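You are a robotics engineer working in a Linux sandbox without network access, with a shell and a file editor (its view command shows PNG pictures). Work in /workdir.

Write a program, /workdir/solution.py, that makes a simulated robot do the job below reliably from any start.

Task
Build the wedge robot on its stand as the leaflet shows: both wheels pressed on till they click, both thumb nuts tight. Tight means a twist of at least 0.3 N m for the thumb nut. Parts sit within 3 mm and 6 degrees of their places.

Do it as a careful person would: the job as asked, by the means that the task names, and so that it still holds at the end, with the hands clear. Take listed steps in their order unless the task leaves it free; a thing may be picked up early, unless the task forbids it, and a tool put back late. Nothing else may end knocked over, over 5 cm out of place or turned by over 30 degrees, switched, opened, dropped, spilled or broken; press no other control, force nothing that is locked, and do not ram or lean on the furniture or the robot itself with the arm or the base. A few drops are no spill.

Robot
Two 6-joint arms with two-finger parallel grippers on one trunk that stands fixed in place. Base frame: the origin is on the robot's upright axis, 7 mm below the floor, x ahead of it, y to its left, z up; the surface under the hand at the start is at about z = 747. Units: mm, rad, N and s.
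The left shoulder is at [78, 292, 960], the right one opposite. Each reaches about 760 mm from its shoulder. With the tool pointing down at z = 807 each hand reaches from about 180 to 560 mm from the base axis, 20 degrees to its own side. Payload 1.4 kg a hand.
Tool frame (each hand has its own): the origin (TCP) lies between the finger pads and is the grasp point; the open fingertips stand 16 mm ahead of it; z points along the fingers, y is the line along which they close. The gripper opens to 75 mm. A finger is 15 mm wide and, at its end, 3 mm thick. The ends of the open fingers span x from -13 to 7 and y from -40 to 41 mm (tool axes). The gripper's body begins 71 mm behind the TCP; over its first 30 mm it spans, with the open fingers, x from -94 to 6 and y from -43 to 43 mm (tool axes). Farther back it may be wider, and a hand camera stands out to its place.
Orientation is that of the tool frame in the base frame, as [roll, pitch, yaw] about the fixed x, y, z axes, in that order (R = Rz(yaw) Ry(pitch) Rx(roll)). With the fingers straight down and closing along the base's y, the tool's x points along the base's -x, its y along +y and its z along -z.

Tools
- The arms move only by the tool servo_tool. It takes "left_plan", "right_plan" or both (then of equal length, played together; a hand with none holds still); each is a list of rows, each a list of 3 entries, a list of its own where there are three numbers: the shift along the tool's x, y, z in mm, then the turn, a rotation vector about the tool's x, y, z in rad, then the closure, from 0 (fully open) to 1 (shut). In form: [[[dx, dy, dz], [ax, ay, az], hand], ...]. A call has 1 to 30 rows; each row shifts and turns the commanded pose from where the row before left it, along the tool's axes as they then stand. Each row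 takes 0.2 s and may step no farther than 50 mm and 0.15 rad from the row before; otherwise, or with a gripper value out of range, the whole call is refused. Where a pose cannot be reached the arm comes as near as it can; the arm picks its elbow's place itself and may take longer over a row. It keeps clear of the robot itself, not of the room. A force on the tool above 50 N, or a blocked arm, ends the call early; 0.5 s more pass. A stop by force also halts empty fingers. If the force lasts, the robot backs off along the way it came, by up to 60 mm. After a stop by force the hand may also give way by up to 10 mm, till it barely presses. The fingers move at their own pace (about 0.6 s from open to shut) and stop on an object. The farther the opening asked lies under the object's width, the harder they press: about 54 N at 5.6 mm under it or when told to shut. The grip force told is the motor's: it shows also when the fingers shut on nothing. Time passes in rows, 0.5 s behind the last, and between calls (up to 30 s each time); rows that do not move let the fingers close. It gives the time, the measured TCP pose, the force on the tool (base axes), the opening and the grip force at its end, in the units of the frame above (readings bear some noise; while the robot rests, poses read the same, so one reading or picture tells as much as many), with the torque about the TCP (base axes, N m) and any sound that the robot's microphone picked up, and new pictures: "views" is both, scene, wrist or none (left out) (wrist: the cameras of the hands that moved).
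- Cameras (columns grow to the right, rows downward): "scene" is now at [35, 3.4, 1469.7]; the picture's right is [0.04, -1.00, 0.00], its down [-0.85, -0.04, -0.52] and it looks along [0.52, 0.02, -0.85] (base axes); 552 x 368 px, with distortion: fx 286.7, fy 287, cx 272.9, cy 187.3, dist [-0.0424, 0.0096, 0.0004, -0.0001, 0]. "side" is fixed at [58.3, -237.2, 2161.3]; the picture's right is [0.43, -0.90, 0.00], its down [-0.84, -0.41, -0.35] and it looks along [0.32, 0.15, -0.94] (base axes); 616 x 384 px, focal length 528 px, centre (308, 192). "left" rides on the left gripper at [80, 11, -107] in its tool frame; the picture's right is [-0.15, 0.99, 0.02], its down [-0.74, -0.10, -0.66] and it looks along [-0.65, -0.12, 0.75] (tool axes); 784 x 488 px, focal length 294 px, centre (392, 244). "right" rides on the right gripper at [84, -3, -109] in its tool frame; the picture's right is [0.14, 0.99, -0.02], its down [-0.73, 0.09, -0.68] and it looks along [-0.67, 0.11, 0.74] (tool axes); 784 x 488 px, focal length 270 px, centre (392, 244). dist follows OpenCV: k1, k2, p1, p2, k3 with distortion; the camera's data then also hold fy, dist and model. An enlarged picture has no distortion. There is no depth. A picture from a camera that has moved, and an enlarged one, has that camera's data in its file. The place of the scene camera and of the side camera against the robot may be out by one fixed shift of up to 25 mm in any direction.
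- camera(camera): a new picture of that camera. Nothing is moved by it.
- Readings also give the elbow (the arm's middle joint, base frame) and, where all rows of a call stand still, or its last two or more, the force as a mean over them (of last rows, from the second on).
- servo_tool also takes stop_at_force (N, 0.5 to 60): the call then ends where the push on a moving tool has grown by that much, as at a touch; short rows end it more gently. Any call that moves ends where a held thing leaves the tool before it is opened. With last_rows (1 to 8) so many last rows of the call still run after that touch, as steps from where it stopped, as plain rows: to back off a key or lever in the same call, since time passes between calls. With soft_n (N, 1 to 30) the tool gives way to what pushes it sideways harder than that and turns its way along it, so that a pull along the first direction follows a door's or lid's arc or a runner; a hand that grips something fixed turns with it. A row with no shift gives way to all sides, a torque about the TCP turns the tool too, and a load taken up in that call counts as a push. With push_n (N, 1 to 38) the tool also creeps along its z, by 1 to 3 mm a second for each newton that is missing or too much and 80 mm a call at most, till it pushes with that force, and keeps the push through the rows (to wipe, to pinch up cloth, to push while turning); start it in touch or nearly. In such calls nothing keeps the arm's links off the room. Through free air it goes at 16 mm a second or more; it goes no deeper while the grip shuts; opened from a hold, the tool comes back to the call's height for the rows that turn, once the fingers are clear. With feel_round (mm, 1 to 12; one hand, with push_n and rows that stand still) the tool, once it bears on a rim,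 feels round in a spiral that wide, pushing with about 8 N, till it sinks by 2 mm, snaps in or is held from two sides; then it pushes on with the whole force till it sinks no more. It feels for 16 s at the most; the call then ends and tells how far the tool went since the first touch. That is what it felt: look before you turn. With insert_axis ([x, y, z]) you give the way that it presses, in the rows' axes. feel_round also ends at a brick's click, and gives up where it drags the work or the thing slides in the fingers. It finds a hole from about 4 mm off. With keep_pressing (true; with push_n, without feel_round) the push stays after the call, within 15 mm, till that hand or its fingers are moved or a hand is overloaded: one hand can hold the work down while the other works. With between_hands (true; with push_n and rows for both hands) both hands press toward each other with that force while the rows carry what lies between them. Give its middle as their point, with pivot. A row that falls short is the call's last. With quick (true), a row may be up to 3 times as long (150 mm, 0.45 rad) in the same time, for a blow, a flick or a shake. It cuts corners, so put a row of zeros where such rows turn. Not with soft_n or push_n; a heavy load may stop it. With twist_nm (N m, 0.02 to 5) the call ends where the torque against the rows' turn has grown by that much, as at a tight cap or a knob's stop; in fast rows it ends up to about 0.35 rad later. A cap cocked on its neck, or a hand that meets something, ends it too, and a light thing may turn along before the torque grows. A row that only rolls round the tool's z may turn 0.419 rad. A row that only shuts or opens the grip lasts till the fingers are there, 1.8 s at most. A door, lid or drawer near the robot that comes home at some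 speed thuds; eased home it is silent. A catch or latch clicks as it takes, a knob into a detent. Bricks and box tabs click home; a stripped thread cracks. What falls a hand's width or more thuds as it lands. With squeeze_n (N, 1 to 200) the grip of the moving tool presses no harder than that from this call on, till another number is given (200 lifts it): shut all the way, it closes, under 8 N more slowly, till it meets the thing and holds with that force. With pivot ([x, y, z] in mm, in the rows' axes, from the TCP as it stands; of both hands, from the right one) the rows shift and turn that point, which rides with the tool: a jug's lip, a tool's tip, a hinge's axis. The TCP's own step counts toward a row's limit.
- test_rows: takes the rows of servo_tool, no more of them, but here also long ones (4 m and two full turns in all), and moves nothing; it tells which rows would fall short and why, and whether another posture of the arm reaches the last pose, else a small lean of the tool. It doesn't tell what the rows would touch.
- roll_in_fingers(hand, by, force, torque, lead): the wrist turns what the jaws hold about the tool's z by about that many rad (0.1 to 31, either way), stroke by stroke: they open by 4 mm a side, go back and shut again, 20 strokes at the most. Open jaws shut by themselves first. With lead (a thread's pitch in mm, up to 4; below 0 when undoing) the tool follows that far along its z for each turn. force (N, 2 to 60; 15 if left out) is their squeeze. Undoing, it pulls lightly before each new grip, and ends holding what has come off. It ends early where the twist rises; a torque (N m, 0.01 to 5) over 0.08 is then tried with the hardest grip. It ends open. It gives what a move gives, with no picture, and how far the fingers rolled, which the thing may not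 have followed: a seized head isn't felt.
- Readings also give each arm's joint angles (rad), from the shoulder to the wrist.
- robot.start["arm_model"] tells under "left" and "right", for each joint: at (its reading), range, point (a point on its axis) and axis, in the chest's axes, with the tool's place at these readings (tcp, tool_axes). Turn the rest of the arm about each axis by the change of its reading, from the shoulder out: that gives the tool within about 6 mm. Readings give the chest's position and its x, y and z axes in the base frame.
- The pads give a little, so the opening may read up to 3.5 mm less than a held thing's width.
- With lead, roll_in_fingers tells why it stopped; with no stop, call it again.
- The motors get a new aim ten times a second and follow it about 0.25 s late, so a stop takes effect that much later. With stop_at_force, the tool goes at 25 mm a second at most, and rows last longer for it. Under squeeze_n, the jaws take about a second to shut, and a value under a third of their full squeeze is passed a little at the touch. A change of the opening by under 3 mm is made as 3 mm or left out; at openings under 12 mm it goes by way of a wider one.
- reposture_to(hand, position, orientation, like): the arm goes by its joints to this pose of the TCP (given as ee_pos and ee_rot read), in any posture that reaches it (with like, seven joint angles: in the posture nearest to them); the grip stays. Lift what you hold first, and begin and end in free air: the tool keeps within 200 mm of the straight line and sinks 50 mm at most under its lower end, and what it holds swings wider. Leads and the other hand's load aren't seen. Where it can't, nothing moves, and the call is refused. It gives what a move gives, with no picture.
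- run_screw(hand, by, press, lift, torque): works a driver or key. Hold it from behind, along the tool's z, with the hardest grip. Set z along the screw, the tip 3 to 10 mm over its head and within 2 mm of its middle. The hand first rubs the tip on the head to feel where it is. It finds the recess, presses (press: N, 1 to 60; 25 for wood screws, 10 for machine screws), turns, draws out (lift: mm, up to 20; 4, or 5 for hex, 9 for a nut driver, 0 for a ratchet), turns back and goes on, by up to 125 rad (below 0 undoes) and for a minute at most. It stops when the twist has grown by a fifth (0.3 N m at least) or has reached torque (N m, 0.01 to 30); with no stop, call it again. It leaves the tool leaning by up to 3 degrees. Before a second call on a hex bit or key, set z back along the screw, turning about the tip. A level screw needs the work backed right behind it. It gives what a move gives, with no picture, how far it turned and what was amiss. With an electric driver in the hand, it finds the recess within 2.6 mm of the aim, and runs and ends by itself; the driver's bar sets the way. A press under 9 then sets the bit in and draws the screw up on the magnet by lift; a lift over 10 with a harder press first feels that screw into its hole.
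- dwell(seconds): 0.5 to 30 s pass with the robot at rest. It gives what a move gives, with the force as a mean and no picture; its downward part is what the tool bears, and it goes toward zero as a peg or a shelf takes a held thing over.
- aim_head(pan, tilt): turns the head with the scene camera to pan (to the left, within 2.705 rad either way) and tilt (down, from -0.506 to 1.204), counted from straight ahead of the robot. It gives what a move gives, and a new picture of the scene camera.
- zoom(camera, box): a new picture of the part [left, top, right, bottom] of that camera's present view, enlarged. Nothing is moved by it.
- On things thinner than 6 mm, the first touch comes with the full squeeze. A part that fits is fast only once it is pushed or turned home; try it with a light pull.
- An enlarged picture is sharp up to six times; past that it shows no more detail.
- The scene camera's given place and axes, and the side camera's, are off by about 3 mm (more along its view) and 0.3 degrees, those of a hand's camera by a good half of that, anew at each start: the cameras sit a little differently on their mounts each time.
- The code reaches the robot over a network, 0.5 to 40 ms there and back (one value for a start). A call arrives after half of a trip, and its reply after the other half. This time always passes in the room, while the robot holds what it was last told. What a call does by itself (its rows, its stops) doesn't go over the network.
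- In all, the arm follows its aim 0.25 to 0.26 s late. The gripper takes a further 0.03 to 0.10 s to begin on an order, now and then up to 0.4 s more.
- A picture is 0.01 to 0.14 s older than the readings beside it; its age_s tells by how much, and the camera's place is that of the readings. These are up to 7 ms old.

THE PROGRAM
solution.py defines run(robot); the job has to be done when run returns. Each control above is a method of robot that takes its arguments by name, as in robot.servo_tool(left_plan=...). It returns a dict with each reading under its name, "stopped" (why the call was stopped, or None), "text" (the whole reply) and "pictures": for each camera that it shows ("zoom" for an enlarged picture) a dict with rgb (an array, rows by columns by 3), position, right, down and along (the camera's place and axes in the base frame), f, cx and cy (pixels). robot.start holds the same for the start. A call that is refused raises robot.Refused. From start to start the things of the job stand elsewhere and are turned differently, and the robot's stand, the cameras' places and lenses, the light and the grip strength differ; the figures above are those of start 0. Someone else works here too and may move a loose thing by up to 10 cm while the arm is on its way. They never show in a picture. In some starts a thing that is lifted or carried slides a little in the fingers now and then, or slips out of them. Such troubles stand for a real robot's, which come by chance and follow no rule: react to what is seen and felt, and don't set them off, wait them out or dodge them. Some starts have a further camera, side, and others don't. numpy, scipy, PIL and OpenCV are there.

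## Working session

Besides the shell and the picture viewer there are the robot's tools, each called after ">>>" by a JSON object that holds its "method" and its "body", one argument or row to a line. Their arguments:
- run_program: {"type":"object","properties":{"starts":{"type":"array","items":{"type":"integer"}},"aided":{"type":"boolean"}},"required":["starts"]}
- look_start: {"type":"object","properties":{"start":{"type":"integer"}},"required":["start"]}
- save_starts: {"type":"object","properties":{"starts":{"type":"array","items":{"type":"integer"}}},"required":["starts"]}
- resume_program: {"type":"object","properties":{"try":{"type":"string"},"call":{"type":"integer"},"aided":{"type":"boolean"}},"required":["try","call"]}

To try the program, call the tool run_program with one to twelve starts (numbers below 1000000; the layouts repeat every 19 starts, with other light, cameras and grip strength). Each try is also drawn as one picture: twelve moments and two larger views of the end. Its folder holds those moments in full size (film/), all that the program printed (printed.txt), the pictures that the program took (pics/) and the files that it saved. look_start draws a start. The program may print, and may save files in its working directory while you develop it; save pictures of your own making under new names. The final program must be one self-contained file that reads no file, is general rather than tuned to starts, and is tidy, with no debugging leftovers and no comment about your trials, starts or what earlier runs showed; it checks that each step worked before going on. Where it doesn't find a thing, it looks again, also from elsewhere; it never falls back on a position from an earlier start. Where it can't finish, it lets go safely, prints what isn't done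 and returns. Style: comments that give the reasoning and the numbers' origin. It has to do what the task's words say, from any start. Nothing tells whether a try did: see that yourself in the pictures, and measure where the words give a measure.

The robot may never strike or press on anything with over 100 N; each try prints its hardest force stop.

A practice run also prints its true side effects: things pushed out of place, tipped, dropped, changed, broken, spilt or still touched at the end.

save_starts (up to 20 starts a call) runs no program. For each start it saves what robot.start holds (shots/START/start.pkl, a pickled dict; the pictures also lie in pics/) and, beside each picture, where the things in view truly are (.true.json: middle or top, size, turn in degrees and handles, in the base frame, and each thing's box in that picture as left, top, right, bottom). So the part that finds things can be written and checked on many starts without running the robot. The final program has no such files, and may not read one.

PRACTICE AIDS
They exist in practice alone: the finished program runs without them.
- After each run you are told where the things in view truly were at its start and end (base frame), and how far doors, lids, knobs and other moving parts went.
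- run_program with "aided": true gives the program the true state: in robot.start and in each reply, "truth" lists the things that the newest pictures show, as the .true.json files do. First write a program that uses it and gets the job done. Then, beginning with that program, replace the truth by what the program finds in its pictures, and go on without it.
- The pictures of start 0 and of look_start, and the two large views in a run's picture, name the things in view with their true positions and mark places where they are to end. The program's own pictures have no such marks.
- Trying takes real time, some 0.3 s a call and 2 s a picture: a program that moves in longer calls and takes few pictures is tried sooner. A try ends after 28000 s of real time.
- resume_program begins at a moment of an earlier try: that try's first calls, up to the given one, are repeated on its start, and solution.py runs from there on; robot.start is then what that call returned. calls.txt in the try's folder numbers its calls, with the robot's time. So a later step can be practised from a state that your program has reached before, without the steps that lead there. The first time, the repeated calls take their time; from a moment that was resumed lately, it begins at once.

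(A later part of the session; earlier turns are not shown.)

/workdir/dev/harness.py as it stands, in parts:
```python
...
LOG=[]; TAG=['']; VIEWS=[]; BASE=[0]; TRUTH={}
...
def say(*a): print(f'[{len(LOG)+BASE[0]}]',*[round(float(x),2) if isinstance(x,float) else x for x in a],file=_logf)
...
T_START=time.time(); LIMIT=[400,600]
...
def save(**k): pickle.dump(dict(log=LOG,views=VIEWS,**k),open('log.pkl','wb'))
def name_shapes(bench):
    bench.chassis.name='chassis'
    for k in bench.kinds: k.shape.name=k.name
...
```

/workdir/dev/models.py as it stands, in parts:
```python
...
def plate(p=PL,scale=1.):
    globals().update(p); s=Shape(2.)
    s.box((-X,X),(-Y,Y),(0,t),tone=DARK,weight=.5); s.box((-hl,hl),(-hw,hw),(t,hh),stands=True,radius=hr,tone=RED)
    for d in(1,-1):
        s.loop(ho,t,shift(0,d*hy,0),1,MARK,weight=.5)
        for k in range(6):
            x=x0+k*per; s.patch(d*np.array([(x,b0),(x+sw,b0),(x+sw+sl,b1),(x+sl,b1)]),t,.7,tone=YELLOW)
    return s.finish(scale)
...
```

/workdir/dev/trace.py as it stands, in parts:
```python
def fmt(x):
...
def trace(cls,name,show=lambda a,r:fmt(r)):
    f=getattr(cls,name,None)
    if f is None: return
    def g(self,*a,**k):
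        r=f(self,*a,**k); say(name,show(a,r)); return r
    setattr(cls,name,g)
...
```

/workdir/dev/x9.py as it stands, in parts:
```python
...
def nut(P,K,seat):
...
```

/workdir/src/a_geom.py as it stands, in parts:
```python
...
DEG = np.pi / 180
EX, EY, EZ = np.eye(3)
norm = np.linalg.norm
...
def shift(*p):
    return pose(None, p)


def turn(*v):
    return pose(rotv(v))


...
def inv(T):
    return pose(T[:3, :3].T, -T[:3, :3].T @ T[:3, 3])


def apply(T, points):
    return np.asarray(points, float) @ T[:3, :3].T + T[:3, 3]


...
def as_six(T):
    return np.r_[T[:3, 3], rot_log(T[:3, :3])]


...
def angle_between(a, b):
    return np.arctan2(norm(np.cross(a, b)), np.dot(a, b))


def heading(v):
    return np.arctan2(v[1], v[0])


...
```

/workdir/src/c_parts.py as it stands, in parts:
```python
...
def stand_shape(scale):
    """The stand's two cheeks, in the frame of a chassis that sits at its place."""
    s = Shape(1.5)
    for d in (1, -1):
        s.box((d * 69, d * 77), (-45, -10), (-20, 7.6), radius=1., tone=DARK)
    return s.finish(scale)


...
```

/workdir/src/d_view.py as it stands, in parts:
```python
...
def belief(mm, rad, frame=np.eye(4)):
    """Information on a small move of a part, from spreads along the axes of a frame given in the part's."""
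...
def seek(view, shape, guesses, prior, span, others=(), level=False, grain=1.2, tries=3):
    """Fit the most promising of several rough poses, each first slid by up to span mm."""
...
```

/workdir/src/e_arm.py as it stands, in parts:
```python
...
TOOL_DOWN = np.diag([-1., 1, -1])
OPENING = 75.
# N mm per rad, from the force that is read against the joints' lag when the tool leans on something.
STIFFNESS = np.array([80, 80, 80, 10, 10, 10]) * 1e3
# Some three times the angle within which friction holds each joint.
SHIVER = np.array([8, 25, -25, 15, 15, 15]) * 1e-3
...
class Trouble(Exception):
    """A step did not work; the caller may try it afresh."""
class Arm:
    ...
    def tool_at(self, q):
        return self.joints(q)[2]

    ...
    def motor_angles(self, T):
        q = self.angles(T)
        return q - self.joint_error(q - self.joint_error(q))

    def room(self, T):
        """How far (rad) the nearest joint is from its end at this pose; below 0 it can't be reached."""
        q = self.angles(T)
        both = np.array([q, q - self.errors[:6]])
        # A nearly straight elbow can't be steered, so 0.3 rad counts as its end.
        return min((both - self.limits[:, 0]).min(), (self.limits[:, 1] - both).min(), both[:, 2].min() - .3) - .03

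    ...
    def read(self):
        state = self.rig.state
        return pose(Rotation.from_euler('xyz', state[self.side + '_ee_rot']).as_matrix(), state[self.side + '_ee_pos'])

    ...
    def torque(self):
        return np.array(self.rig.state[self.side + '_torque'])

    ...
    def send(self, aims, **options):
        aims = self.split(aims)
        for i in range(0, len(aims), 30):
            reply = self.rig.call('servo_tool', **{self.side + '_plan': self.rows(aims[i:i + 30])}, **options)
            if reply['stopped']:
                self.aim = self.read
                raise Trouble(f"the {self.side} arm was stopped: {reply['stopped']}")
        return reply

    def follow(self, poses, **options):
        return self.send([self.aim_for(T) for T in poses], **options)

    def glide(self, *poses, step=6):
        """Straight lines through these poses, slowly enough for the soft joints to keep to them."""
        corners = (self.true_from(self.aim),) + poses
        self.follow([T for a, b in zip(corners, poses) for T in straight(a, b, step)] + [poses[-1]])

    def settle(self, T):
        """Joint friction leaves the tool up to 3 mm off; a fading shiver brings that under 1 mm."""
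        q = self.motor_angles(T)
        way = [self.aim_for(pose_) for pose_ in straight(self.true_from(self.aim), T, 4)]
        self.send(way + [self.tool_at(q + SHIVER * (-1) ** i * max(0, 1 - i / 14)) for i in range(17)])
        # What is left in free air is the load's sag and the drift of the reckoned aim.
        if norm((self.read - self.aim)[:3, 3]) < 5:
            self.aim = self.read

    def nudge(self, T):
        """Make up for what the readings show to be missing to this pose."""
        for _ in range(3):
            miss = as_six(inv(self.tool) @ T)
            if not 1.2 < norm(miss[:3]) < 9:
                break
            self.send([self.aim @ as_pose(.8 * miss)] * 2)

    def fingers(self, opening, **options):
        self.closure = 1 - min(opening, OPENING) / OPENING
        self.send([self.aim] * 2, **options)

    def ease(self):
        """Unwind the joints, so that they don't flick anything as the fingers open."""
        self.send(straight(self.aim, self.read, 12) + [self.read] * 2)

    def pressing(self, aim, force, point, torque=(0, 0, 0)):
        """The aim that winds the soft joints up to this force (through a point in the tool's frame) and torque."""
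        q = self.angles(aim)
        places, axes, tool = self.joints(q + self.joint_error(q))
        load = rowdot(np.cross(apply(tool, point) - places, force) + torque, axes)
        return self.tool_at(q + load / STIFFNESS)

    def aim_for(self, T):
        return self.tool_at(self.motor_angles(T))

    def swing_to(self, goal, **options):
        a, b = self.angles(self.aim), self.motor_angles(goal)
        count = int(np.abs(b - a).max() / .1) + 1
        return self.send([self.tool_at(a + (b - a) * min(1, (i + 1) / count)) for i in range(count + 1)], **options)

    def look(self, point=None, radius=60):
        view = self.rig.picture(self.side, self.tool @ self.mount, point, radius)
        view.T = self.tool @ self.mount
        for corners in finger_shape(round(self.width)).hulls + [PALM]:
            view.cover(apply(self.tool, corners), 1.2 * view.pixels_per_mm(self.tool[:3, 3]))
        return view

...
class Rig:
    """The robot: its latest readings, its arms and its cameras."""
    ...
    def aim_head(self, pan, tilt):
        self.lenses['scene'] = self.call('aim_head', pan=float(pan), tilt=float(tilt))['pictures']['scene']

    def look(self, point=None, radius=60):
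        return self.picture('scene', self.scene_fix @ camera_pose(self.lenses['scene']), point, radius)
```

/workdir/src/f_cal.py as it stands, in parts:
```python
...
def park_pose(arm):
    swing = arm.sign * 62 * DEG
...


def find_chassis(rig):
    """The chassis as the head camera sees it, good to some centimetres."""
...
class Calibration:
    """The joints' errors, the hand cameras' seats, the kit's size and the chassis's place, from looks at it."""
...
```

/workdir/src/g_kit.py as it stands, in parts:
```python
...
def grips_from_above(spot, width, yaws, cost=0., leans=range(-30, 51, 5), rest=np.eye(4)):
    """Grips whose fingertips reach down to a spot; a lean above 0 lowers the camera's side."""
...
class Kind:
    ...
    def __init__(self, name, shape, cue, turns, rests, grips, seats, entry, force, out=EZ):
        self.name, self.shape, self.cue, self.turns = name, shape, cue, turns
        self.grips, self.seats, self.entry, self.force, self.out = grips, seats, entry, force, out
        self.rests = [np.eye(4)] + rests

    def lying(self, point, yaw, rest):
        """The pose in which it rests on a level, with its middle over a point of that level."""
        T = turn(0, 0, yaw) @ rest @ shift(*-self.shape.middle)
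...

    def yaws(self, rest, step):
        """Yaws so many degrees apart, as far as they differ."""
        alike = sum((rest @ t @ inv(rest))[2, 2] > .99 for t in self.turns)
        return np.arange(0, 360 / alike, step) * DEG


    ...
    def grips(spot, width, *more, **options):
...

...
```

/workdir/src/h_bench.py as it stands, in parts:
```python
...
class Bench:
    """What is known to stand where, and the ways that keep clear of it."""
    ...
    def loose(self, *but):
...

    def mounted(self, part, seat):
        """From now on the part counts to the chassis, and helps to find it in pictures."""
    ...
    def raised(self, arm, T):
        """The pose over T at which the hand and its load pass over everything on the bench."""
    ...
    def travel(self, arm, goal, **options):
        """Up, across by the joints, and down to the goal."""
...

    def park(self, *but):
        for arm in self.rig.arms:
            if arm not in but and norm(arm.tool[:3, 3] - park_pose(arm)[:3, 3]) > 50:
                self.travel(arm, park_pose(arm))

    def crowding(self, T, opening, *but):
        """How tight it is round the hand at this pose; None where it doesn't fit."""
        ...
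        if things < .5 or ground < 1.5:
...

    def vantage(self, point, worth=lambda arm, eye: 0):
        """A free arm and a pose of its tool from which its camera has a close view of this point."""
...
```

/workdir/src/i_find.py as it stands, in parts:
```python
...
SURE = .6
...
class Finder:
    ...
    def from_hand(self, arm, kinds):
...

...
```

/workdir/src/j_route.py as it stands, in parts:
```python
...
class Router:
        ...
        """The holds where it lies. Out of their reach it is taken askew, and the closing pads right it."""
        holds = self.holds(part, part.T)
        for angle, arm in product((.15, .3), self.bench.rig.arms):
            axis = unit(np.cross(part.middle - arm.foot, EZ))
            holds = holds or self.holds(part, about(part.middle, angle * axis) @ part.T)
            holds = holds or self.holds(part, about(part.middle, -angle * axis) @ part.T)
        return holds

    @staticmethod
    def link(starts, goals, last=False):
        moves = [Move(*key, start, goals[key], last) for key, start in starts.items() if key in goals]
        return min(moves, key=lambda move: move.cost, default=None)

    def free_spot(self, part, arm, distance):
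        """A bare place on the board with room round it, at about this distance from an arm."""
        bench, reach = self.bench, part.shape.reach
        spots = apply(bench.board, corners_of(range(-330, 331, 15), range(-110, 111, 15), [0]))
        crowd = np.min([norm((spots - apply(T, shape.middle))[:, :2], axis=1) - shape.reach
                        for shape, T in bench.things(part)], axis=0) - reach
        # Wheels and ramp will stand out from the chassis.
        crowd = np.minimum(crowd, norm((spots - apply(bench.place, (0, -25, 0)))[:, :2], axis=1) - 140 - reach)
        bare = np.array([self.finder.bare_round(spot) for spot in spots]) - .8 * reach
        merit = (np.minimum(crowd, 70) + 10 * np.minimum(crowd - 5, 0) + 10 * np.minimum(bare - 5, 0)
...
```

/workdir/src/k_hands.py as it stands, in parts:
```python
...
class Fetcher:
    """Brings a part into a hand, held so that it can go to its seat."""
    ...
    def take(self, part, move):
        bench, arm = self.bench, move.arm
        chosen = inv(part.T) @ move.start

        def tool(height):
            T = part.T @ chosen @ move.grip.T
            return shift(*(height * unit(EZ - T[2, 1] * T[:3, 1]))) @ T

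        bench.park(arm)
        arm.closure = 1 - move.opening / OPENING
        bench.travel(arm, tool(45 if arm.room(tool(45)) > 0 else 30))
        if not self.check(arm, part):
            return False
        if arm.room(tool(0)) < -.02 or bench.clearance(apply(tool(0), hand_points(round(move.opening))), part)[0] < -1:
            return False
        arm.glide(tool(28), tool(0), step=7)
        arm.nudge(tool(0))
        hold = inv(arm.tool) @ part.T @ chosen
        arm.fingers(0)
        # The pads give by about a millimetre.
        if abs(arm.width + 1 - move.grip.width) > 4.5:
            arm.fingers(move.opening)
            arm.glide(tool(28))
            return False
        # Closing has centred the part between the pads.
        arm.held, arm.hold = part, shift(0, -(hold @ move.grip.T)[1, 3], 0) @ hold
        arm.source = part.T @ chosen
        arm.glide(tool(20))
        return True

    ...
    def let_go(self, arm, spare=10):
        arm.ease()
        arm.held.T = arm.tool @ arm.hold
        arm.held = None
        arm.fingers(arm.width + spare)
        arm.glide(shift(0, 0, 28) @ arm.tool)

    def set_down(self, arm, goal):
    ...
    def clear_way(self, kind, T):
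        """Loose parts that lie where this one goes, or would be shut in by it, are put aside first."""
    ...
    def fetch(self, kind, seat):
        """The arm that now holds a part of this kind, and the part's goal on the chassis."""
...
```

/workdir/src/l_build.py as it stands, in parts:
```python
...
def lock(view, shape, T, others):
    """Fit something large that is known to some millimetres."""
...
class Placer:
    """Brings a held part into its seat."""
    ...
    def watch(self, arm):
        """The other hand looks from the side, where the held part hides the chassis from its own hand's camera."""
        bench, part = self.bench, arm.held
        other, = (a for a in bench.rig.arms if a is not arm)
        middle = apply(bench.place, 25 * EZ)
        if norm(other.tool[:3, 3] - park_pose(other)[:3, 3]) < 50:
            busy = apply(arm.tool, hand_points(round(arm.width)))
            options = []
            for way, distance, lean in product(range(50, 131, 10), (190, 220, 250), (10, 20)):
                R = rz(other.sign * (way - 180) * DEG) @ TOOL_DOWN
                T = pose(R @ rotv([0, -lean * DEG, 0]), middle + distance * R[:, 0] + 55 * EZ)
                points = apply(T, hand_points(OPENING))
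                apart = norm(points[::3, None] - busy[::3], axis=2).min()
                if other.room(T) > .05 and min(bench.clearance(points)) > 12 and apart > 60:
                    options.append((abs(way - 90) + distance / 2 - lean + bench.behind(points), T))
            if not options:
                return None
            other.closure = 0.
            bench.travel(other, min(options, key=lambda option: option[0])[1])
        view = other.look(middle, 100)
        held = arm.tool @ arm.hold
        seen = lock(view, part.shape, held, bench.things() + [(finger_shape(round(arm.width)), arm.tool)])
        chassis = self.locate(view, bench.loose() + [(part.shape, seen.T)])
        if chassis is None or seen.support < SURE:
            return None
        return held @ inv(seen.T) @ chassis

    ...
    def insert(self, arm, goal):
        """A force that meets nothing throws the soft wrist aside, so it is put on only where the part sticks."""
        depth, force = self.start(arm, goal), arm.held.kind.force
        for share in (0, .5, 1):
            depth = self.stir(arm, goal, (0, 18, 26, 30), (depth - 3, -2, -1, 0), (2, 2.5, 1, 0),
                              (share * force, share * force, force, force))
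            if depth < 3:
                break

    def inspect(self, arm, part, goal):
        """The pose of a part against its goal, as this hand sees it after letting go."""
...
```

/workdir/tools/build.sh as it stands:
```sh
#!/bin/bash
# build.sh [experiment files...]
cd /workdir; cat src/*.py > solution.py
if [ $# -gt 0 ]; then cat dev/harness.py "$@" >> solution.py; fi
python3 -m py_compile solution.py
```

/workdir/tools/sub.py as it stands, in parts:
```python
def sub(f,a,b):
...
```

```bash
cd /workdir && cat > tmp/ed.py <<'EOF'
exec(open('tools/sub.py').read())
sub('e_arm.py','''            if reply['stopped']:
                self.aim = self.read
                raise Trouble''','''            if reply['stopped'] or 'out of reach' in reply['text']:
                self.aim = self.read
            if reply['stopped'] and 'twist_nm' in options and 'torque' in reply['stopped']:
                break
            if reply['stopped']:
                raise Trouble''')
sub('e_arm.py','''        return self.tool_at(q + load / STIFFNESS)
''','''        return self.within_reach(q + load / STIFFNESS)

    def within_reach(self, q):
        return self.tool_at(q.clip(self.limits[:, 0] + .015, self.limits[:, 1] - .015))
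''')
sub('e_arm.py','''        return self.tool_at(self.motor_angles(T))''','''        return self.within_reach(self.motor_angles(T))''')
sub('e_arm.py','''[self.tool_at(q + SHIVER''','''[self.within_reach(q + SHIVER''')
sub('g_kit.py','''    def yaws(self, rest, step):''','''    def sits(self, seen, short=1.8):
        """Whether a part at this pose against its seat is well within the task's 3 mm and 6 degrees.

        short: how far it may yet have to go in.
        """
        offset = apply(seen, self.shape.middle) - self.shape.middle
        depth = offset @ self.out
        angle = min(norm(as_six(seen @ t)[3:]) for t in self.turns)
        if self.name in ('wheel', 'nut'):
            angle = angle_between(seen[:3, :3] @ self.out, self.out)
        return -3 < depth < short and norm(offset - depth * self.out) < 2.7 and angle < 5 * DEG

    def yaws(self, rest, step):''')
sub('k_hands.py','''        arm.fingers(0)
''','''        arm.fingers(0, squeeze_n=HARDEST)
''')
sub('e_arm.py','''OPENING = 75.
''','''OPENING = 75.
HARDEST = 200
''')
EOF
python3 tmp/ed.py
cat > src/m_fast.py <<'EOF'


# --------------------------------------------------- making the parts fast

# The task asks for 0.3 N m; the reading is good to 0.1.
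TWIST = .55
LOBE = 60 * DEG


def arc(start, end):
    """Angles for rows that turn no faster than the soft wrist follows."""
    return np.r_[np.linspace(start, end, int(abs(end - start) / .13) + 2)[1:], end]


class Fastener:
    """Works on parts that are already on the chassis."""

    def __init__(self, bench, router, placer):
        self.bench, self.router, self.placer = bench, router, placer

    def straddle(self, part, seat, grips):
        """Put the open fingers round a part, in the best of these grips."""
        bench = self.bench
        holds = self.router.holds(part, bench.place @ seat, [12], grips)
        if not holds:
            raise Trouble(f'there is no room to grip the mounted {part.kind.name}')
        arm, grip = min(holds, key=lambda key: holds[key][0] + key[1].cost)
        bench.park(arm)
        arm.closure = 1 - holds[arm, grip][2] / OPENING

        def tool(height):
            return bench.place @ seat @ shift(0, 0, height) @ grip.T

        bench.travel(arm, tool(32))
        self.placer.inspect(arm, part, seat)
        arm.settle(tool(28))
        arm.glide(tool(0), step=4)
        arm.nudge(tool(0))
        if arm.tool[2, 3] > tool(5)[2, 3]:
            raise Trouble(f'the fingers came down on the {part.kind.name}')
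        return arm

    def snap(self, wheel, seat, clicks):
        """A wheel clicks at up to 30 N, but the board slides at 6: so squeeze it against its motor's far end."""
        bench, scale = self.bench, self.bench.scale
        arm = self.straddle(wheel, seat, grips_from_above((-25 * scale, 0, 0), 69 * scale, [90, 270]))
        arm.fingers(0, squeeze_n=HARDEST)
        # Sliding the wheel on may have raised the motor in its pocket.
        arm.send([arm.pressing(arm.aim, -force * EZ, 10 * EZ) for force in (0, 2, 4, 6, 8, 8, 8)])
        span = arm.width / scale
        arm.withdraw(OPENING)
        # Over motor and wheel the fingers read 68.7 mm before the click and 67.2 after it.
        if bench.rig.clicks == clicks and not 66 < span < 67.7:
            raise Trouble('the wheel did not click')
        return arm

    def stroke_range(self, nut, seat):
        """The arm and grip that turn a nut by most lobes at a time, and the lowest and highest yaw for them."""
        bench, options = self.bench, []
        for arm, grip in product(bench.rig.arms, nut.kind.grips):
            tools = [bench.place @ seat @ turn(0, 0, yaw * DEG) @ grip.T for yaw in range(0, 360, 10)]
            free = [arm.room(T) > .04 and (bench.crowding(T, grip.width + 12, nut) or np.inf) < 3 for T in tools]
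            for low in range(36):
                count = (2 * free + [False])[low:].index(False)
                if count > 7 and not free[low - 1]:
                    lobes = min((count - 2) // 6, 3)
                    spare = (count - 1) * 10 * DEG - lobes * LOBE
                    options.append((lobes + spare / 3 - .15 * grip.cost, arm, grip,
                                    (low * 10 - 5) * DEG + spare / 2, (low + count - 1) * 10 * DEG))
        if not options:
            raise Trouble('no hand has room to turn the nut')
        return max(options, key=lambda option: option[0])[1:]

    def tighten(self, nut, seat):
        """The wrist's own roll would swing the fingers round, so each stroke turns the hand about the stud."""
        bench = self.bench
        arm, grip, low, high = self.stroke_range(nut, seat)
        seen = inv(bench.place @ seat) @ nut.T

        def tool(yaw, lift=0):
            return bench.place @ seat @ shift(0, 0, seen[2, 3] + lift) @ turn(0, 0, yaw) @ grip.T

        def flats():
            return high - (high - heading(seen[:3, 0])) % LOBE

        bench.park(arm)
        arm.closure = 1 - (grip.width + 12) / OPENING
        bench.travel(arm, tool(flats(), 25))
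        first = seen = self.placer.inspect(arm, nut, seat)
        turned = 0.
        while True:
            yaw = flats()
            arm.glide(tool(yaw))
            arm.nudge(tool(yaw))
            arm.fingers(0, squeeze_n=30)
            if abs(arm.width + 1 - grip.width) > 4.5:
                raise Trouble('the fingers missed the nut')
            turned += yaw - low
            # Till the thread has caught, the nut is pressed lightly on it.
            twist = self.stroke(arm, tool, yaw, low, seen[2, 3] < .6, 2. * (seen[2, 3] > first[2, 3] - .7))
            arm.ease()
            if twist > TWIST:
                arm.withdraw(grip.width + 12)
                return arm
            arm.fingers(grip.width + 12)
            arm.follow([tool(a) for a in arc(low, high - (high - low) % LOBE)])
            seen = self.placer.inspect(arm, nut, seat)
            # The thread's pitch is 1 mm.
            if turned / (2 * np.pi) > first[2, 3] - seen[2, 3] + 2.5:
                raise Trouble('the nut turns without going down')

    def stroke(self, arm, tool, yaw, end, nearly_down, press):
        """Turn till the end or till it is tight, in short steps where it may become so. Returns the twist."""
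        twist = 0.
        while yaw > end and twist < TWIST:
            step = np.interp(twist, (.1, .4), (10, 3)) * DEG if nearly_down else np.inf
            angles = arc(yaw, max(end, yaw - step))
            aims = [arm.pressing(arm.aim_for(tool(a)), -press * EZ, 10 * EZ) for a in angles]
            yaw = angles[-1]
            if arm.send(aims, **({} if nearly_down else dict(twist_nm=.4)))['stopped']:
                yaw += as_six(arm.tool @ inv(tool(yaw)))[5]
                nearly_down = True
            twist = arm.torque[2]
        return twist

    def drift(self):
        """How far the chassis has slid along its stand, as the head sees both."""
        bench = self.bench
        bench.park()
        view = bench.rig.look(apply(bench.place, (0, -15, 15)), 105)
        chassis = lock(view, bench.assembly, bench.place, bench.loose())
        stand = seek(view, stand_shape(bench.scale), [chassis.T], belief((2, 10, .3), (.002, .002, .03)), 20,
                     [(bench.assembly, chassis.T)], level=True, grain=.9)
        if min(chassis.support, stand.support) < SURE:
            raise Trouble('the stand is not to be seen')
        return (inv(stand.T) @ chassis.T)[1, 3]

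    def centre(self, plate):
        """The stand holds the chassis only from the sides; slide it back to its place by the plate's handle."""
        for _ in range(3):
            drift = self.drift()
            if abs(drift) < 1.5:
                return
            arm = self.straddle(plate, plate.seat, plate.kind.grips)
            arm.fingers(0, squeeze_n=HARDEST)
            way, start = -np.sign(drift) * self.bench.place[:3, 1], arm.tool
            for lead in np.arange(abs(drift), abs(drift) + 16, 1.5):
                arm.glide(shift(*(lead * way)) @ start, step=2)
                if (arm.tool - start)[:3, 3] @ way > abs(drift) - .5:
                    break
            arm.withdraw(arm.width + 12)
EOF
cat > src/n_job.py <<'EOF'


# ---------------------------------------------------------------- the job

class Builder:
    def __init__(self, bench):
        self.bench = bench
        self.fetcher = Fetcher(bench)
        self.placer = Placer(bench, self.fetcher)
        self.fastener = Fastener(bench, self.fetcher.router, self.placer)

    def open_seats(self):
        return [(kind, seat) for kind in self.bench.kinds for seat in kind.seats
                if not any(part.seat is seat for part in self.bench.parts)]

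    def place(self, kind, seat):
        """A part of this kind in this seat, perhaps from an earlier attempt, and the arm that looks at it."""
        bench = self.bench
        for part in bench.parts:
            if part.kind is kind and kind.sits(inv(bench.place @ seat) @ part.T, kind.short):
                arm, T = bench.vantage(part.middle)
                bench.park(arm)
                arm.closure = 0.
                bench.travel(arm, T)
                return arm, part
        self.fetcher.clear_way(kind, bench.place @ seat)
        arm, goal = self.fetcher.fetch(kind, seat)
        part = arm.held
        self.placer.insert(arm, goal)
        self.fetcher.let_go(arm)
        return arm, part

    def mount(self, kind, seat):
        clicks = self.bench.rig.clicks
        arm, part = self.place(kind, seat)
        if not kind.sits(self.placer.inspect(arm, part, seat), kind.short):
            raise Trouble(f'the {kind.name} does not sit in its place')
        if kind.name in ('wheel', 'nut'):
            arm = self.fastener.tighten(part, seat) if kind.name == 'nut' else self.fastener.snap(part, seat, clicks)
            if not kind.sits(self.placer.inspect(arm, part, seat)):
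                raise Trouble(f'the {kind.name} is fast short of its place')
        self.bench.mounted(part, seat)

    def free_hand(self, arm):
        """After trouble: put back what the hand holds, look for what it has lost, and bring it clear."""
        bench, part = self.bench, arm.held
        if part and arm.width > 5:
            out = (arm.tool @ arm.hold)[:3, :3] @ part.kind.out if part.kind.name == 'wheel' else EZ
            arm.ease()
            arm.glide(shift(*(20 * out)) @ arm.tool)
            self.fetcher.set_down(arm, arm.source)
        elif part:
            arm.held = None
            bench.parts.remove(part)
            bench.travel(arm, bench.raised(arm, shift(0, 0, 20) @ arm.tool))
            arm.fingers(OPENING)
            self.fetcher.finder.from_hand(arm, [part.kind])
        elif not bench.parked(arm):
            arm.withdraw(arm.width + 10)

    def free_hands(self):
        for arm, _ in product(self.bench.rig.arms, range(1)):
            for _ in range(3):
                try:
                    self.free_hand(arm)
                    break
                except Trouble as trouble:
                    print(trouble)

    def insist(self, step, *arguments):
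        """Try a step afresh after each trouble; tells whether it worked in the end."""
        for _ in range(7):
            try:
                step(*arguments)
                return True
            except Trouble as trouble:
                print(trouble)
                self.free_hands()
        return False

    def build(self):
        """The leaflet's steps, each only once those before it are done."""
        self.insist(self.fetcher.finder.search, self.bench.kinds)
        if all(self.insist(self.mount, *job) for job in self.open_seats()):
            self.insist(self.fastener.centre, *(part for part in self.bench.parts if part.kind.name == 'plate'))
        self.insist(self.bench.park)


def survey(rig):
    for arm in rig.arms:
        arm.swing_to(park_pose(arm))
    rig.aim_head(0, 1.05)
    calibration = Calibration(rig, find_chassis(rig))
    calibration.run()
    return Bench(rig, calibration.scale, calibration.place)


def run(robot):
    try:
        builder = Builder(survey(Rig(robot)))
    except Trouble as trouble:
        print(f'Nothing is built: {trouble}.')
        return
    builder.build()
    left = [kind.name for kind, _ in builder.open_seats()]
    print(f"Not done: {', '.join(left)}." if left else 'The wedge robot is built.')
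EOF
python3 - <<'EOF'
exec(open('/workdir/tools/sub.py').read())
sub('n_job.py','for arm, _ in product(self.bench.rig.arms, range(1)):','for arm in self.bench.rig.arms:')
sub('e_arm.py','''    def pressing(self''','''    def withdraw(self, opening):
        self.ease()
        self.fingers(opening)
        self.glide(shift(0, 0, 30) @ self.tool)

    def pressing(self''')
sub('m_fast.py','''            arm.ease()
            if twist > TWIST:
                arm.withdraw(grip.width + 12)
                return arm
''','''            if twist > TWIST:
                arm.withdraw(grip.width + 12)
                return arm
            arm.ease()
''')
sub('k_hands.py','''        arm.ease()
        arm.held.T = arm.tool @ arm.hold
        arm.held = None
        arm.fingers(arm.width + spare)
        arm.glide(shift(0, 0, 28) @ arm.tool)
''','''        arm.held.T = arm.tool @ arm.hold
        arm.held = None
        arm.withdraw(arm.width + spare)
''')
sub('h_bench.py','''    def park(self, *but):
        for arm in self.rig.arms:
            if arm not in but and norm(arm.tool[:3, 3] - park_pose(arm)[:3, 3]) > 50:''','''    @staticmethod
    def parked(arm):
        return norm(arm.tool[:3, 3] - park_pose(arm)[:3, 3]) < 50

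    def park(self, *but):
        for arm in self.rig.arms:
            if arm not in but and not self.parked(arm):''')
sub('l_build.py','if norm(other.tool[:3, 3] - park_pose(other)[:3, 3]) < 50:','if bench.parked(other):')
sub('g_kit.py','''        self.rests = [np.eye(4)] + rests
''','''        self.rests = [np.eye(4)] + rests
        # A wheel rests 1.5 mm before its click, a nut up to 6 mm before its thread's end.
        self.short = {'wheel': 4, 'nut': 7.5}.get(name, 1.8)
''')
sub('l_build.py','''        for share in (0, .5, 1):
''','''        for share in () if arm.held.kind.name == 'nut' else (0, .5, 1):
''')
EOF
cat > dev/full.py <<'EOF'
LIMIT[:]=[1100,3000]
_print=print
def print(*a): _print(*a); say('PRINT',*a)
BENCH=[]
_survey=survey
def survey(rig):
    b=_survey(rig); name_shapes(b); BENCH.append(b); say('scale',b.scale*100,fmt(b.place)); return b
trace(Fastener,'stroke_range',lambda a,r:f'{r[0].side} {r[1].cost} {r[2]/DEG:.0f} {r[3]/DEG:.0f}')
trace(Fastener,'drift'); trace(Bench,'mounted',lambda a,r:f'{a[0].kind.name} t={time.time()-T_START:.0f}'); trace(Finder,'add',lambda a,r:fmt(a[0]))
_stroke=Fastener.stroke
def stroke(self,arm,*a,**k):
    n=len(LOG); T=arm.tool; r=_stroke(self,arm,*a,**k)
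    say('stroke',' '.join(f"{-as_six(e['tool'][arm.side]@inv(T))[5]/DEG:.0f}:{e['state'][arm.side+'_torque'][2]*100:.0f}" for e in LOG[n:]),'w',arm.width); return r
Fastener.stroke=stroke
_run=run
def run(robot):
    try: _run(robot)
    except (Exception,Halt): say(traceback.format_exc()[-700:])
    finally: save(place=BENCH[0].place,scale=BENCH[0].scale)
EOF
tools/build.sh dev/trace.py dev/full.py
```

```text
(no output)
```

>>> {"method": "run_program", "body": {
  "starts": [2,4,37,38],
  "aided": true
}}

```text
start 2: the program crashed; ended at 108 s after 38 calls; force stops 0; side effects: none; picture: runs/020_start2/film.png
truly, at the start (base frame, mm): gear motor middle [392.0, 50.0, 757.0], turned 102.0 degrees; gear motor middle [437.0, -214.0, 757.0], turned -100.0 degrees; battery pack middle [358.0, 183.0, 757.0], turned -55.0 degrees; radio receiver middle [388.0, -435.0, 756.0], turned -170.0 degrees; front ramp middle [458.0, 253.0, 762.0], turned -5.0 degrees; top plate middle [524.0, -336.0, 757.0], turned 99.0 degrees; robot wheel middle [287.0, 112.0, 770.0], turned 121.0 degrees; robot wheel middle [341.0, -304.0, 770.0], turned 8.0 degrees; thumb nut middle [363.0, -246.0, 754.0], turned 140.0 degrees; thumb nut middle [244.0, 101.0, 754.0], turned 126.0 degrees; robot chassis middle [419.0, -70.0, 788.0], turned -82.0 degrees; wedge work board middle [409.0, -71.0, 755.0], turned -82.0 degrees
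truly, at the end (base frame, mm): gear motor middle [392.0, 50.0, 757.0], turned 102.0 degrees; gear motor middle [437.0, -214.0, 757.0], turned -100.0 degrees; battery pack middle [358.0, 183.0, 757.0], turned -55.0 degrees; radio receiver middle [388.0, -435.0, 756.0], turned -170.0 degrees; front ramp middle [458.0, 253.0, 762.0], turned -5.0 degrees; top plate middle [524.0, -336.0, 757.0], turned 99.0 degrees; robot wheel middle [287.0, 112.0, 770.0], turned 121.0 degrees; robot wheel middle [341.0, -304.0, 770.0], turned 8.0 degrees; thumb nut middle [363.0, -246.0, 754.0], turned 140.0 degrees; thumb nut middle [244.0, 101.0, 754.0], turned 126.0 degrees
Traceback (most recent call last):
  File "solution.py", line 2263, in run
    try: _run(robot)
         ~~~~^^^^^^^
  File "solution.py", line 2128, in run
    builder = Builder(survey(Rig(robot)))
                      ~~~~~~^^^^^^^^^^^^
  File "solution.py", line 2253, in survey
    b=_survey(rig); name_shapes(b); BENCH.append(b); say('scale',b.scale*100,fmt(b.place)); return b
                                                     ~~~^^^^^^^^^^^^^^^^^^^^^^^^^^^^^^^^^^
  File "solution.py", line 2141, in say
    def say(*a): print(f'[{len(LOG)+BASE[0]}]',*[round(float(x),2) if isinstance(x,float) else x for x in a],file=_logf)
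                 ~~~~~^^^^^^^^^^^^^^^^^^^^^^^^^^^^^^^^^^^^^^^^^^^^^^^^^^^^^^^^^^^^^^^^^^^^^^^^^^^^^^^^^^^^^^^^^^^^^^^^^^
TypeError: print() got an unexpected keyword argument 'file'

During handling of the above exception, another exception occurred:

Traceback (most recent call last):
  File "solution.py", line 2264, in run
    except (Exception,Halt): say(traceback.format_exc()[-700:])
                             ~~~^^^^^^^^^^^^^^^^^^^^^^^^^^^^^^^
  File "solution.py", line 2141, in say
    def say(*a): print(f'[{len(LOG)+BASE[0]}]',*[round(float(x),2) if isinstance(x,float) else x for x in a],file=_logf)
                 ~~~~~^^^^^^^^^^^^^^^^^^^^^^^^^^^^^^^^^^^^^^^^^^^^^^^^^^^^^^^^^^^^^^^^^^^^^^^^^^^^^^^^^^^^^^^^^^^^^^^^^^
TypeError: print() got an unexpected keyword argument 'file'

start 4: the program crashed; ended at 108 s after 38 calls; force stops 0; side effects: none; picture: runs/020_start4/film.png
truly, at the start (base frame, mm): gear motor middle [409.0, 137.0, 754.0], turned -118.0 degrees; gear motor middle [419.0, -168.0, 754.0], turned 122.0 degrees; battery pack middle [338.0, 117.0, 754.0], turned -67.0 degrees; radio receiver middle [305.0, -245.0, 753.0], turned -25.0 degrees; front ramp middle [538.0, 144.0, 759.0], turned -110.0 degrees; top plate middle [527.0, -359.0, 754.0], turned -171.0 degrees; robot wheel middle [341.0, 191.0, 767.0], turned -7.0 degrees; robot wheel middle [330.0, -202.0, 767.0], turned 178.0 degrees; thumb nut middle [264.0, -381.0, 751.0], turned 166.0 degrees; thumb nut middle [435.0, 271.0, 751.0], turned -40.0 degrees
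truly, at the end (base frame, mm): gear motor middle [409.0, 137.0, 754.0], turned -118.0 degrees; gear motor middle [419.0, -168.0, 754.0], turned 122.0 degrees; battery pack middle [338.0, 117.0, 754.0], turned -67.0 degrees; radio receiver middle [305.0, -245.0, 753.0], turned -25.0 degrees; front ramp middle [538.0, 144.0, 759.0], turned -110.0 degrees; top plate middle [527.0, -359.0, 754.0], turned -171.0 degrees; robot wheel middle [341.0, 191.0, 767.0], turned -7.0 degrees; robot wheel middle [330.0, -202.0, 767.0], turned 178.0 degrees; thumb nut middle [264.0, -381.0, 751.0], turned 166.0 degrees; thumb nut middle [435.0, 271.0, 751.0], turned -40.0 degrees
Traceback (most recent call last):
  File "solution.py", line 2263, in run
    try: _run(robot)
         ~~~~^^^^^^^
  File "solution.py", line 2128, in run
    builder = Builder(survey(Rig(robot)))
                      ~~~~~~^^^^^^^^^^^^
  File "solution.py", line 2253, in survey
    b=_survey(rig); name_shapes(b); BENCH.append(b); say('scale',b.scale*100,fmt(b.place)); return b
                                                     ~~~^^^^^^^^^^^^^^^^^^^^^^^^^^^^^^^^^^
  File "solution.py", line 2141, in say
    def say(*a): print(f'[{len(LOG)+BASE[0]}]',*[round(float(x),2) if isinstance(x,float) else x for x in a],file=_logf)
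                 ~~~~~^^^^^^^^^^^^^^^^^^^^^^^^^^^^^^^^^^^^^^^^^^^^^^^^^^^^^^^^^^^^^^^^^^^^^^^^^^^^^^^^^^^^^^^^^^^^^^^^^^
TypeError: print() got an unexpected keyword argument 'file'

During handling of the above exception, another exception occurred:

Traceback (most recent call last):
  File "solution.py", line 2264, in run
    except (Exception,Halt): say(traceback.format_exc()[-700:])
                             ~~~^^^^^^^^^^^^^^^^^^^^^^^^^^^^^^^
  File "solution.py", line 2141, in say
    def say(*a): print(f'[{len(LOG)+BASE[0]}]',*[round(float(x),2) if isinstance(x,float) else x for x in a],file=_logf)
                 ~~~~~^^^^^^^^^^^^^^^^^^^^^^^^^^^^^^^^^^^^^^^^^^^^^^^^^^^^^^^^^^^^^^^^^^^^^^^^^^^^^^^^^^^^^^^^^^^^^^^^^^
TypeError: print() got an unexpected keyword argument 'file'

start 37: the program crashed; ended at 106 s after 38 calls; force stops 0; side effects: none; picture: runs/020_start37/film.png
truly, at the start (base frame, mm): gear motor middle [396.0, 128.0, 768.0], turned 167.0 degrees; gear motor middle [354.0, -144.0, 768.0], turned -35.0 degrees; battery pack middle [393.0, 199.0, 768.0], turned 6.0 degrees; radio receiver middle [286.0, -84.0, 767.0], turned 107.0 degrees; front ramp middle [551.0, 280.0, 773.0], turned -164.0 degrees; top plate middle [438.0, -359.0, 768.0], turned 101.0 degrees; robot wheel middle [316.0, 161.0, 780.0], turned 115.0 degrees; robot wheel middle [287.0, -193.0, 780.0], turned -114.0 degrees; thumb nut middle [297.0, -122.0, 765.0], turned 85.0 degrees; thumb nut middle [298.0, 14.0, 765.0], turned -65.0 degrees; robot chassis middle [397.0, -13.0, 797.0], turned -94.0 degrees; wedge work board middle [388.0, -12.0, 766.0], turned -94.0 degrees
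truly, at the end (base frame, mm): gear motor middle [396.0, 128.0, 768.0], turned 167.0 degrees; gear motor middle [354.0, -144.0, 768.0], turned -35.0 degrees; battery pack middle [393.0, 199.0, 768.0], turned 6.0 degrees; radio receiver middle [286.0, -84.0, 767.0], turned 107.0 degrees; front ramp middle [551.0, 280.0, 773.0], turned -164.0 degrees; top plate middle [438.0, -359.0, 768.0], turned 101.0 degrees; robot wheel middle [316.0, 161.0, 780.0], turned 115.0 degrees; robot wheel middle [287.0, -193.0, 780.0], turned -114.0 degrees; thumb nut middle [297.0, -122.0, 765.0], turned 85.0 degrees; thumb nut middle [298.0, 14.0, 765.0], turned -65.0 degrees
Traceback (most recent call last):
  File "solution.py", line 2263, in run
    try: _run(robot)
         ~~~~^^^^^^^
  File "solution.py", line 2128, in run
    builder = Builder(survey(Rig(robot)))
                      ~~~~~~^^^^^^^^^^^^
  File "solution.py", line 2253, in survey
    b=_survey(rig); name_shapes(b); BENCH.append(b); say('scale',b.scale*100,fmt(b.place)); return b
                                                     ~~~^^^^^^^^^^^^^^^^^^^^^^^^^^^^^^^^^^
  File "solution.py", line 2141, in say
    def say(*a): print(f'[{len(LOG)+BASE[0]}]',*[round(float(x),2) if isinstance(x,float) else x for x in a],file=_logf)
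                 ~~~~~^^^^^^^^^^^^^^^^^^^^^^^^^^^^^^^^^^^^^^^^^^^^^^^^^^^^^^^^^^^^^^^^^^^^^^^^^^^^^^^^^^^^^^^^^^^^^^^^^^
TypeError: print() got an unexpected keyword argument 'file'

During handling of the above exception, another exception occurred:

Traceback (most recent call last):
  File "solution.py", line 2264, in run
    except (Exception,Halt): say(traceback.format_exc()[-700:])
                             ~~~^^^^^^^^^^^^^^^^^^^^^^^^^^^^^^^
  File "solution.py", line 2141, in say
    def say(*a): print(f'[{len(LOG)+BASE[0]}]',*[round(float(x),2) if isinstance(x,float) else x for x in a],file=_logf)
                 ~~~~~^^^^^^^^^^^^^^^^^^^^^^^^^^^^^^^^^^^^^^^^^^^^^^^^^^^^^^^^^^^^^^^^^^^^^^^^^^^^^^^^^^^^^^^^^^^^^^^^^^
TypeError: print() got an unexpected keyword argument 'file'

start 38: the program crashed; ended at 104 s after 38 calls; force stops 0; side effects: none; picture: runs/020_start38/film.png
truly, at the start (base frame, mm): gear motor middle [453.0, 94.0, 766.0], turned 116.0 degrees; gear motor middle [474.0, -191.0, 766.0], turned 36.0 degrees; battery pack middle [311.0, 316.0, 766.0], turned 39.0 degrees; radio receiver middle [305.0, 28.0, 765.0], turned 59.0 degrees; front ramp middle [540.0, 228.0, 771.0], turned -67.0 degrees; top plate middle [602.0, -316.0, 766.0], turned 46.0 degrees; robot wheel middle [346.0, 153.0, 778.0], turned 86.0 degrees; robot wheel middle [413.0, -258.0, 778.0], turned -52.0 degrees; thumb nut middle [468.0, -351.0, 763.0], turned -172.0 degrees; thumb nut middle [477.0, -273.0, 763.0], turned -169.0 degrees; robot chassis middle [478.0, -36.0, 796.0], turned -81.0 degrees; wedge work board middle [468.0, -37.0, 764.0], turned -81.0 degrees
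truly, at the end (base frame, mm): gear motor middle [453.0, 94.0, 766.0], turned 116.0 degrees; gear motor middle [474.0, -191.0, 766.0], turned 36.0 degrees; battery pack middle [311.0, 316.0, 766.0], turned 39.0 degrees; radio receiver middle [305.0, 28.0, 765.0], turned 59.0 degrees; front ramp middle [540.0, 228.0, 771.0], turned -67.0 degrees; top plate middle [602.0, -316.0, 766.0], turned 46.0 degrees; robot wheel middle [346.0, 153.0, 778.0], turned 86.0 degrees; robot wheel middle [413.0, -258.0, 778.0], turned -52.0 degrees; thumb nut middle [468.0, -351.0, 763.0], turned -172.0 degrees; thumb nut middle [477.0, -273.0, 763.0], turned -169.0 degrees
Traceback (most recent call last):
  File "solution.py", line 2263, in run
    try: _run(robot)
         ~~~~^^^^^^^
  File "solution.py", line 2128, in run
    builder = Builder(survey(Rig(robot)))
                      ~~~~~~^^^^^^^^^^^^
  File "solution.py", line 2253, in survey
    b=_survey(rig); name_shapes(b); BENCH.append(b); say('scale',b.scale*100,fmt(b.place)); return b
                                                     ~~~^^^^^^^^^^^^^^^^^^^^^^^^^^^^^^^^^^
  File "solution.py", line 2141, in say
    def say(*a): print(f'[{len(LOG)+BASE[0]}]',*[round(float(x),2) if isinstance(x,float) else x for x in a],file=_logf)
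                 ~~~~~^^^^^^^^^^^^^^^^^^^^^^^^^^^^^^^^^^^^^^^^^^^^^^^^^^^^^^^^^^^^^^^^^^^^^^^^^^^^^^^^^^^^^^^^^^^^^^^^^^
TypeError: print() got an unexpected keyword argument 'file'

During handling of the above exception, another exception occurred:

Traceback (most recent call last):
  File "solution.py", line 2264, in run
    except (Exception,Halt): say(traceback.format_exc()[-700:])
                             ~~~^^^^^^^^^^^^^^^^^^^^^^^^^^^^^^^
  File "solution.py", line 2141, in say
    def say(*a): print(f'[{len(LOG)+BASE[0]}]',*[round(float(x),2) if isinstance(x,float) else x for x in a],file=_logf)
                 ~~~~~^^^^^^^^^^^^^^^^^^^^^^^^^^^^^^^^^^^^^^^^^^^^^^^^^^^^^^^^^^^^^^^^^^^^^^^^^^^^^^^^^^^^^^^^^^^^^^^^^^
TypeError: print() got an unexpected keyword argument 'file'
```

```bash
cd /workdir && sed -i "s/^def print(\*a): _print(\*a); say('PRINT',\*a)/def print(*a,**k):\n    _print(*a,**k)\n    if not k: say('PRINT',*a)/; s/finally: save(place=BENCH\[0\].place,scale=BENCH\[0\].scale)/finally: save(place=BENCH and BENCH[0].place,scale=BENCH[0].scale if BENCH else .96)/" dev/full.py && tools/build.sh dev/trace.py dev/full.py && cd tmp && python3 -c "
import runpy; g=runpy.run_path('../solution.py'); g['print']('x')" && cat dev.txt; python3 -m pyflakes --version
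```

```text
x
[0] PRINT x
python3.13: No module named pyflakes
```

>>> {"method": "run_program", "body": {
  "starts": [2,4,37,38],
  "aided": true
}}

```text
start 2: the program ran to its end; ended at 980 s after 418 calls; force stops 0; side effects: none; picture: runs/021_start2/film.png
truly, at the start (base frame, mm): gear motor middle [392.0, 50.0, 757.0], turned 102.0 degrees; gear motor middle [437.0, -214.0, 757.0], turned -100.0 degrees; battery pack middle [358.0, 183.0, 757.0], turned -55.0 degrees; radio receiver middle [388.0, -435.0, 756.0], turned -170.0 degrees; front ramp middle [458.0, 253.0, 762.0], turned -5.0 degrees; top plate middle [524.0, -336.0, 757.0], turned 99.0 degrees; robot wheel middle [287.0, 112.0, 770.0], turned 121.0 degrees; robot wheel middle [341.0, -304.0, 770.0], turned 8.0 degrees; thumb nut middle [363.0, -246.0, 754.0], turned 140.0 degrees; thumb nut middle [244.0, 101.0, 754.0], turned 126.0 degrees; robot chassis middle [419.0, -70.0, 788.0], turned -82.0 degrees; wedge work board middle [409.0, -71.0, 755.0], turned -82.0 degrees
truly, at the end (base frame, mm): gear motor middle [439.0, -14.0, 781.0], turned -177.0 degrees; gear motor middle [454.0, -118.0, 781.0], turned 10.0 degrees; battery pack middle [394.0, -51.0, 781.0], turned -82.0 degrees; radio receiver middle [403.0, -112.0, 780.0], turned -82.0 degrees; front ramp middle [325.0, -83.0, 778.0], turned -82.0 degrees; top plate middle [412.0, -70.0, 805.0], turned -82.0 degrees; robot wheel middle [435.0, 14.0, 781.0], turned 8.0 degrees; robot wheel middle [458.0, -145.0, 781.0], turned 8.0 degrees; thumb nut middle [350.0, -79.0, 811.0], turned -54.0 degrees; thumb nut middle [244.0, 101.0, 754.0], turned 126.0 degrees
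the plate does not sit in its place
the plate does not sit in its place
the nut is not where it was left
the nut is not where it was left
the nut is not where it was left
the nut is not where it was left
the nut is not where it was left
the nut is not where it was left
the nut is not where it was left
Not done: nut, nut.

start 4: the program ran to its end; ended at 663 s after 266 calls; force stops 0; side effects: none; picture: runs/021_start4/film.png
truly, at the start (base frame, mm): gear motor middle [409.0, 137.0, 754.0], turned -118.0 degrees; gear motor middle [419.0, -168.0, 754.0], turned 122.0 degrees; battery pack middle [338.0, 117.0, 754.0], turned -67.0 degrees; radio receiver middle [305.0, -245.0, 753.0], turned -25.0 degrees; front ramp middle [538.0, 144.0, 759.0], turned -110.0 degrees; top plate middle [527.0, -359.0, 754.0], turned -171.0 degrees; robot wheel middle [341.0, 191.0, 767.0], turned -7.0 degrees; robot wheel middle [330.0, -202.0, 767.0], turned 178.0 degrees; thumb nut middle [264.0, -381.0, 751.0], turned 166.0 degrees; thumb nut middle [435.0, 271.0, 751.0], turned -40.0 degrees
truly, at the end (base frame, mm): gear motor middle [478.0, 43.0, 778.0], turned -4.0 degrees; gear motor middle [476.0, -60.0, 778.0], turned -160.0 degrees; battery pack middle [345.0, 119.0, 754.0], turned -67.0 degrees; radio receiver middle [427.0, -47.0, 776.0], turned -92.0 degrees; front ramp middle [358.0, 323.0, 759.0], turned -151.0 degrees; top plate middle [528.0, -359.0, 754.0], turned -172.0 degrees; robot wheel middle [479.0, 70.0, 778.0], turned -1.0 degrees; robot wheel middle [475.0, -88.0, 778.0], turned 0.0 degrees; thumb nut middle [265.0, -378.0, 751.0], turned 165.0 degrees; thumb nut middle [444.0, 271.0, 751.0], turned -40.0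 degrees
the receiver is not where it was left
there is no room to grip the receiver
there is no room to grip the receiver
there is no room to grip the receiver
there is no room to grip the receiver
there is no room to grip the receiver
there is no room to grip the receiver
Not done: receiver, battery, ramp, plate, nut, nut.

start 37: the program ran to its end; ended at 1814 s after 709 calls; force stops 0; side effects: wedge chassis is out of what held it; picture: runs/021_start37/film.png
truly, at the start (base frame, mm): gear motor middle [396.0, 128.0, 768.0], turned 167.0 degrees; gear motor middle [354.0, -144.0, 768.0], turned -35.0 degrees; battery pack middle [393.0, 199.0, 768.0], turned 6.0 degrees; radio receiver middle [286.0, -84.0, 767.0], turned 107.0 degrees; front ramp middle [551.0, 280.0, 773.0], turned -164.0 degrees; top plate middle [438.0, -359.0, 768.0], turned 101.0 degrees; robot wheel middle [316.0, 161.0, 780.0], turned 115.0 degrees; robot wheel middle [287.0, -193.0, 780.0], turned -114.0 degrees; thumb nut middle [297.0, -122.0, 765.0], turned 85.0 degrees; thumb nut middle [298.0, 14.0, 765.0], turned -65.0 degrees; robot chassis middle [397.0, -13.0, 797.0], turned -94.0 degrees; wedge work board middle [388.0, -12.0, 766.0], turned -94.0 degrees
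truly, at the end (base frame, mm): gear motor middle [365.0, -94.0, 802.0], turned 168.0 degrees; gear motor middle [270.0, -91.0, 783.0], turned -15.0 degrees; battery pack middle [340.0, -47.0, 793.0], turned 178.0 degrees; radio receiver middle [283.0, -45.0, 779.0], turned -2.0 degrees; front ramp middle [322.0, 22.0, 787.0], turned 178.0 degrees; top plate middle [314.0, -60.0, 814.0], turned 179.0 degrees; robot wheel middle [391.0, -95.0, 808.0], turned -119.0 degrees; robot wheel middle [244.0, -91.0, 781.0], turned -65.0 degrees; thumb nut middle [315.0, -1.0, 814.0], turned -170.0 degrees; thumb nut middle [408.0, 235.0, 765.0], turned -29.0 degrees
the nut does not find its seat
the nut is not where it was left
the fingers missed the nut
the nut does not sit in its place
the left arm was stopped: stopped in row 30 (left hand): the held thing left the tool; the commanded pose is now the measured one
the nut does not find its seat
the nut does not find its seat
Not done: nut, nut.

start 38: the program ran to its end; ended at 912 s after 393 calls; force stops 0; side effects: none; picture: runs/021_start38/film.png
truly, at the start (base frame, mm): gear motor middle [453.0, 94.0, 766.0], turned 116.0 degrees; gear motor middle [474.0, -191.0, 766.0], turned 36.0 degrees; battery pack middle [311.0, 316.0, 766.0], turned 39.0 degrees; radio receiver middle [305.0, 28.0, 765.0], turned 59.0 degrees; front ramp middle [540.0, 228.0, 771.0], turned -67.0 degrees; top plate middle [602.0, -316.0, 766.0], turned 46.0 degrees; robot wheel middle [346.0, 153.0, 778.0], turned 86.0 degrees; robot wheel middle [413.0, -258.0, 778.0], turned -52.0 degrees; thumb nut middle [468.0, -351.0, 763.0], turned -172.0 degrees; thumb nut middle [477.0, -273.0, 763.0], turned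 -169.0 degrees; robot chassis middle [478.0, -36.0, 796.0], turned -81.0 degrees; wedge work board middle [468.0, -37.0, 764.0], turned -81.0 degrees
truly, at the end (base frame, mm): gear motor middle [517.0, -79.0, 789.0], turned 20.0 degrees; gear motor middle [498.0, 20.0, 789.0], turned -156.0 degrees; battery pack middle [456.0, -17.0, 789.0], turned -80.0 degrees; radio receiver middle [467.0, -76.0, 788.0], turned 100.0 degrees; front ramp middle [391.0, -50.0, 786.0], turned -80.0 degrees; top plate middle [475.0, -35.0, 812.0], turned 101.0 degrees; robot wheel middle [493.0, 47.0, 789.0], turned -169.0 degrees; robot wheel middle [521.0, -105.0, 789.0], turned 10.0 degrees; thumb nut middle [468.0, -351.0, 763.0], turned -172.0 degrees; thumb nut middle [416.0, -46.0, 818.0], turned 61.0 degrees
the wheel sits badly in the fingers
the nut is not where it was left
the nut is not where it was left
the nut is not where it was left
the nut is not where it was left
the nut is not where it was left
the nut is not where it was left
the nut is not where it was left
Not done: nut, nut.
```

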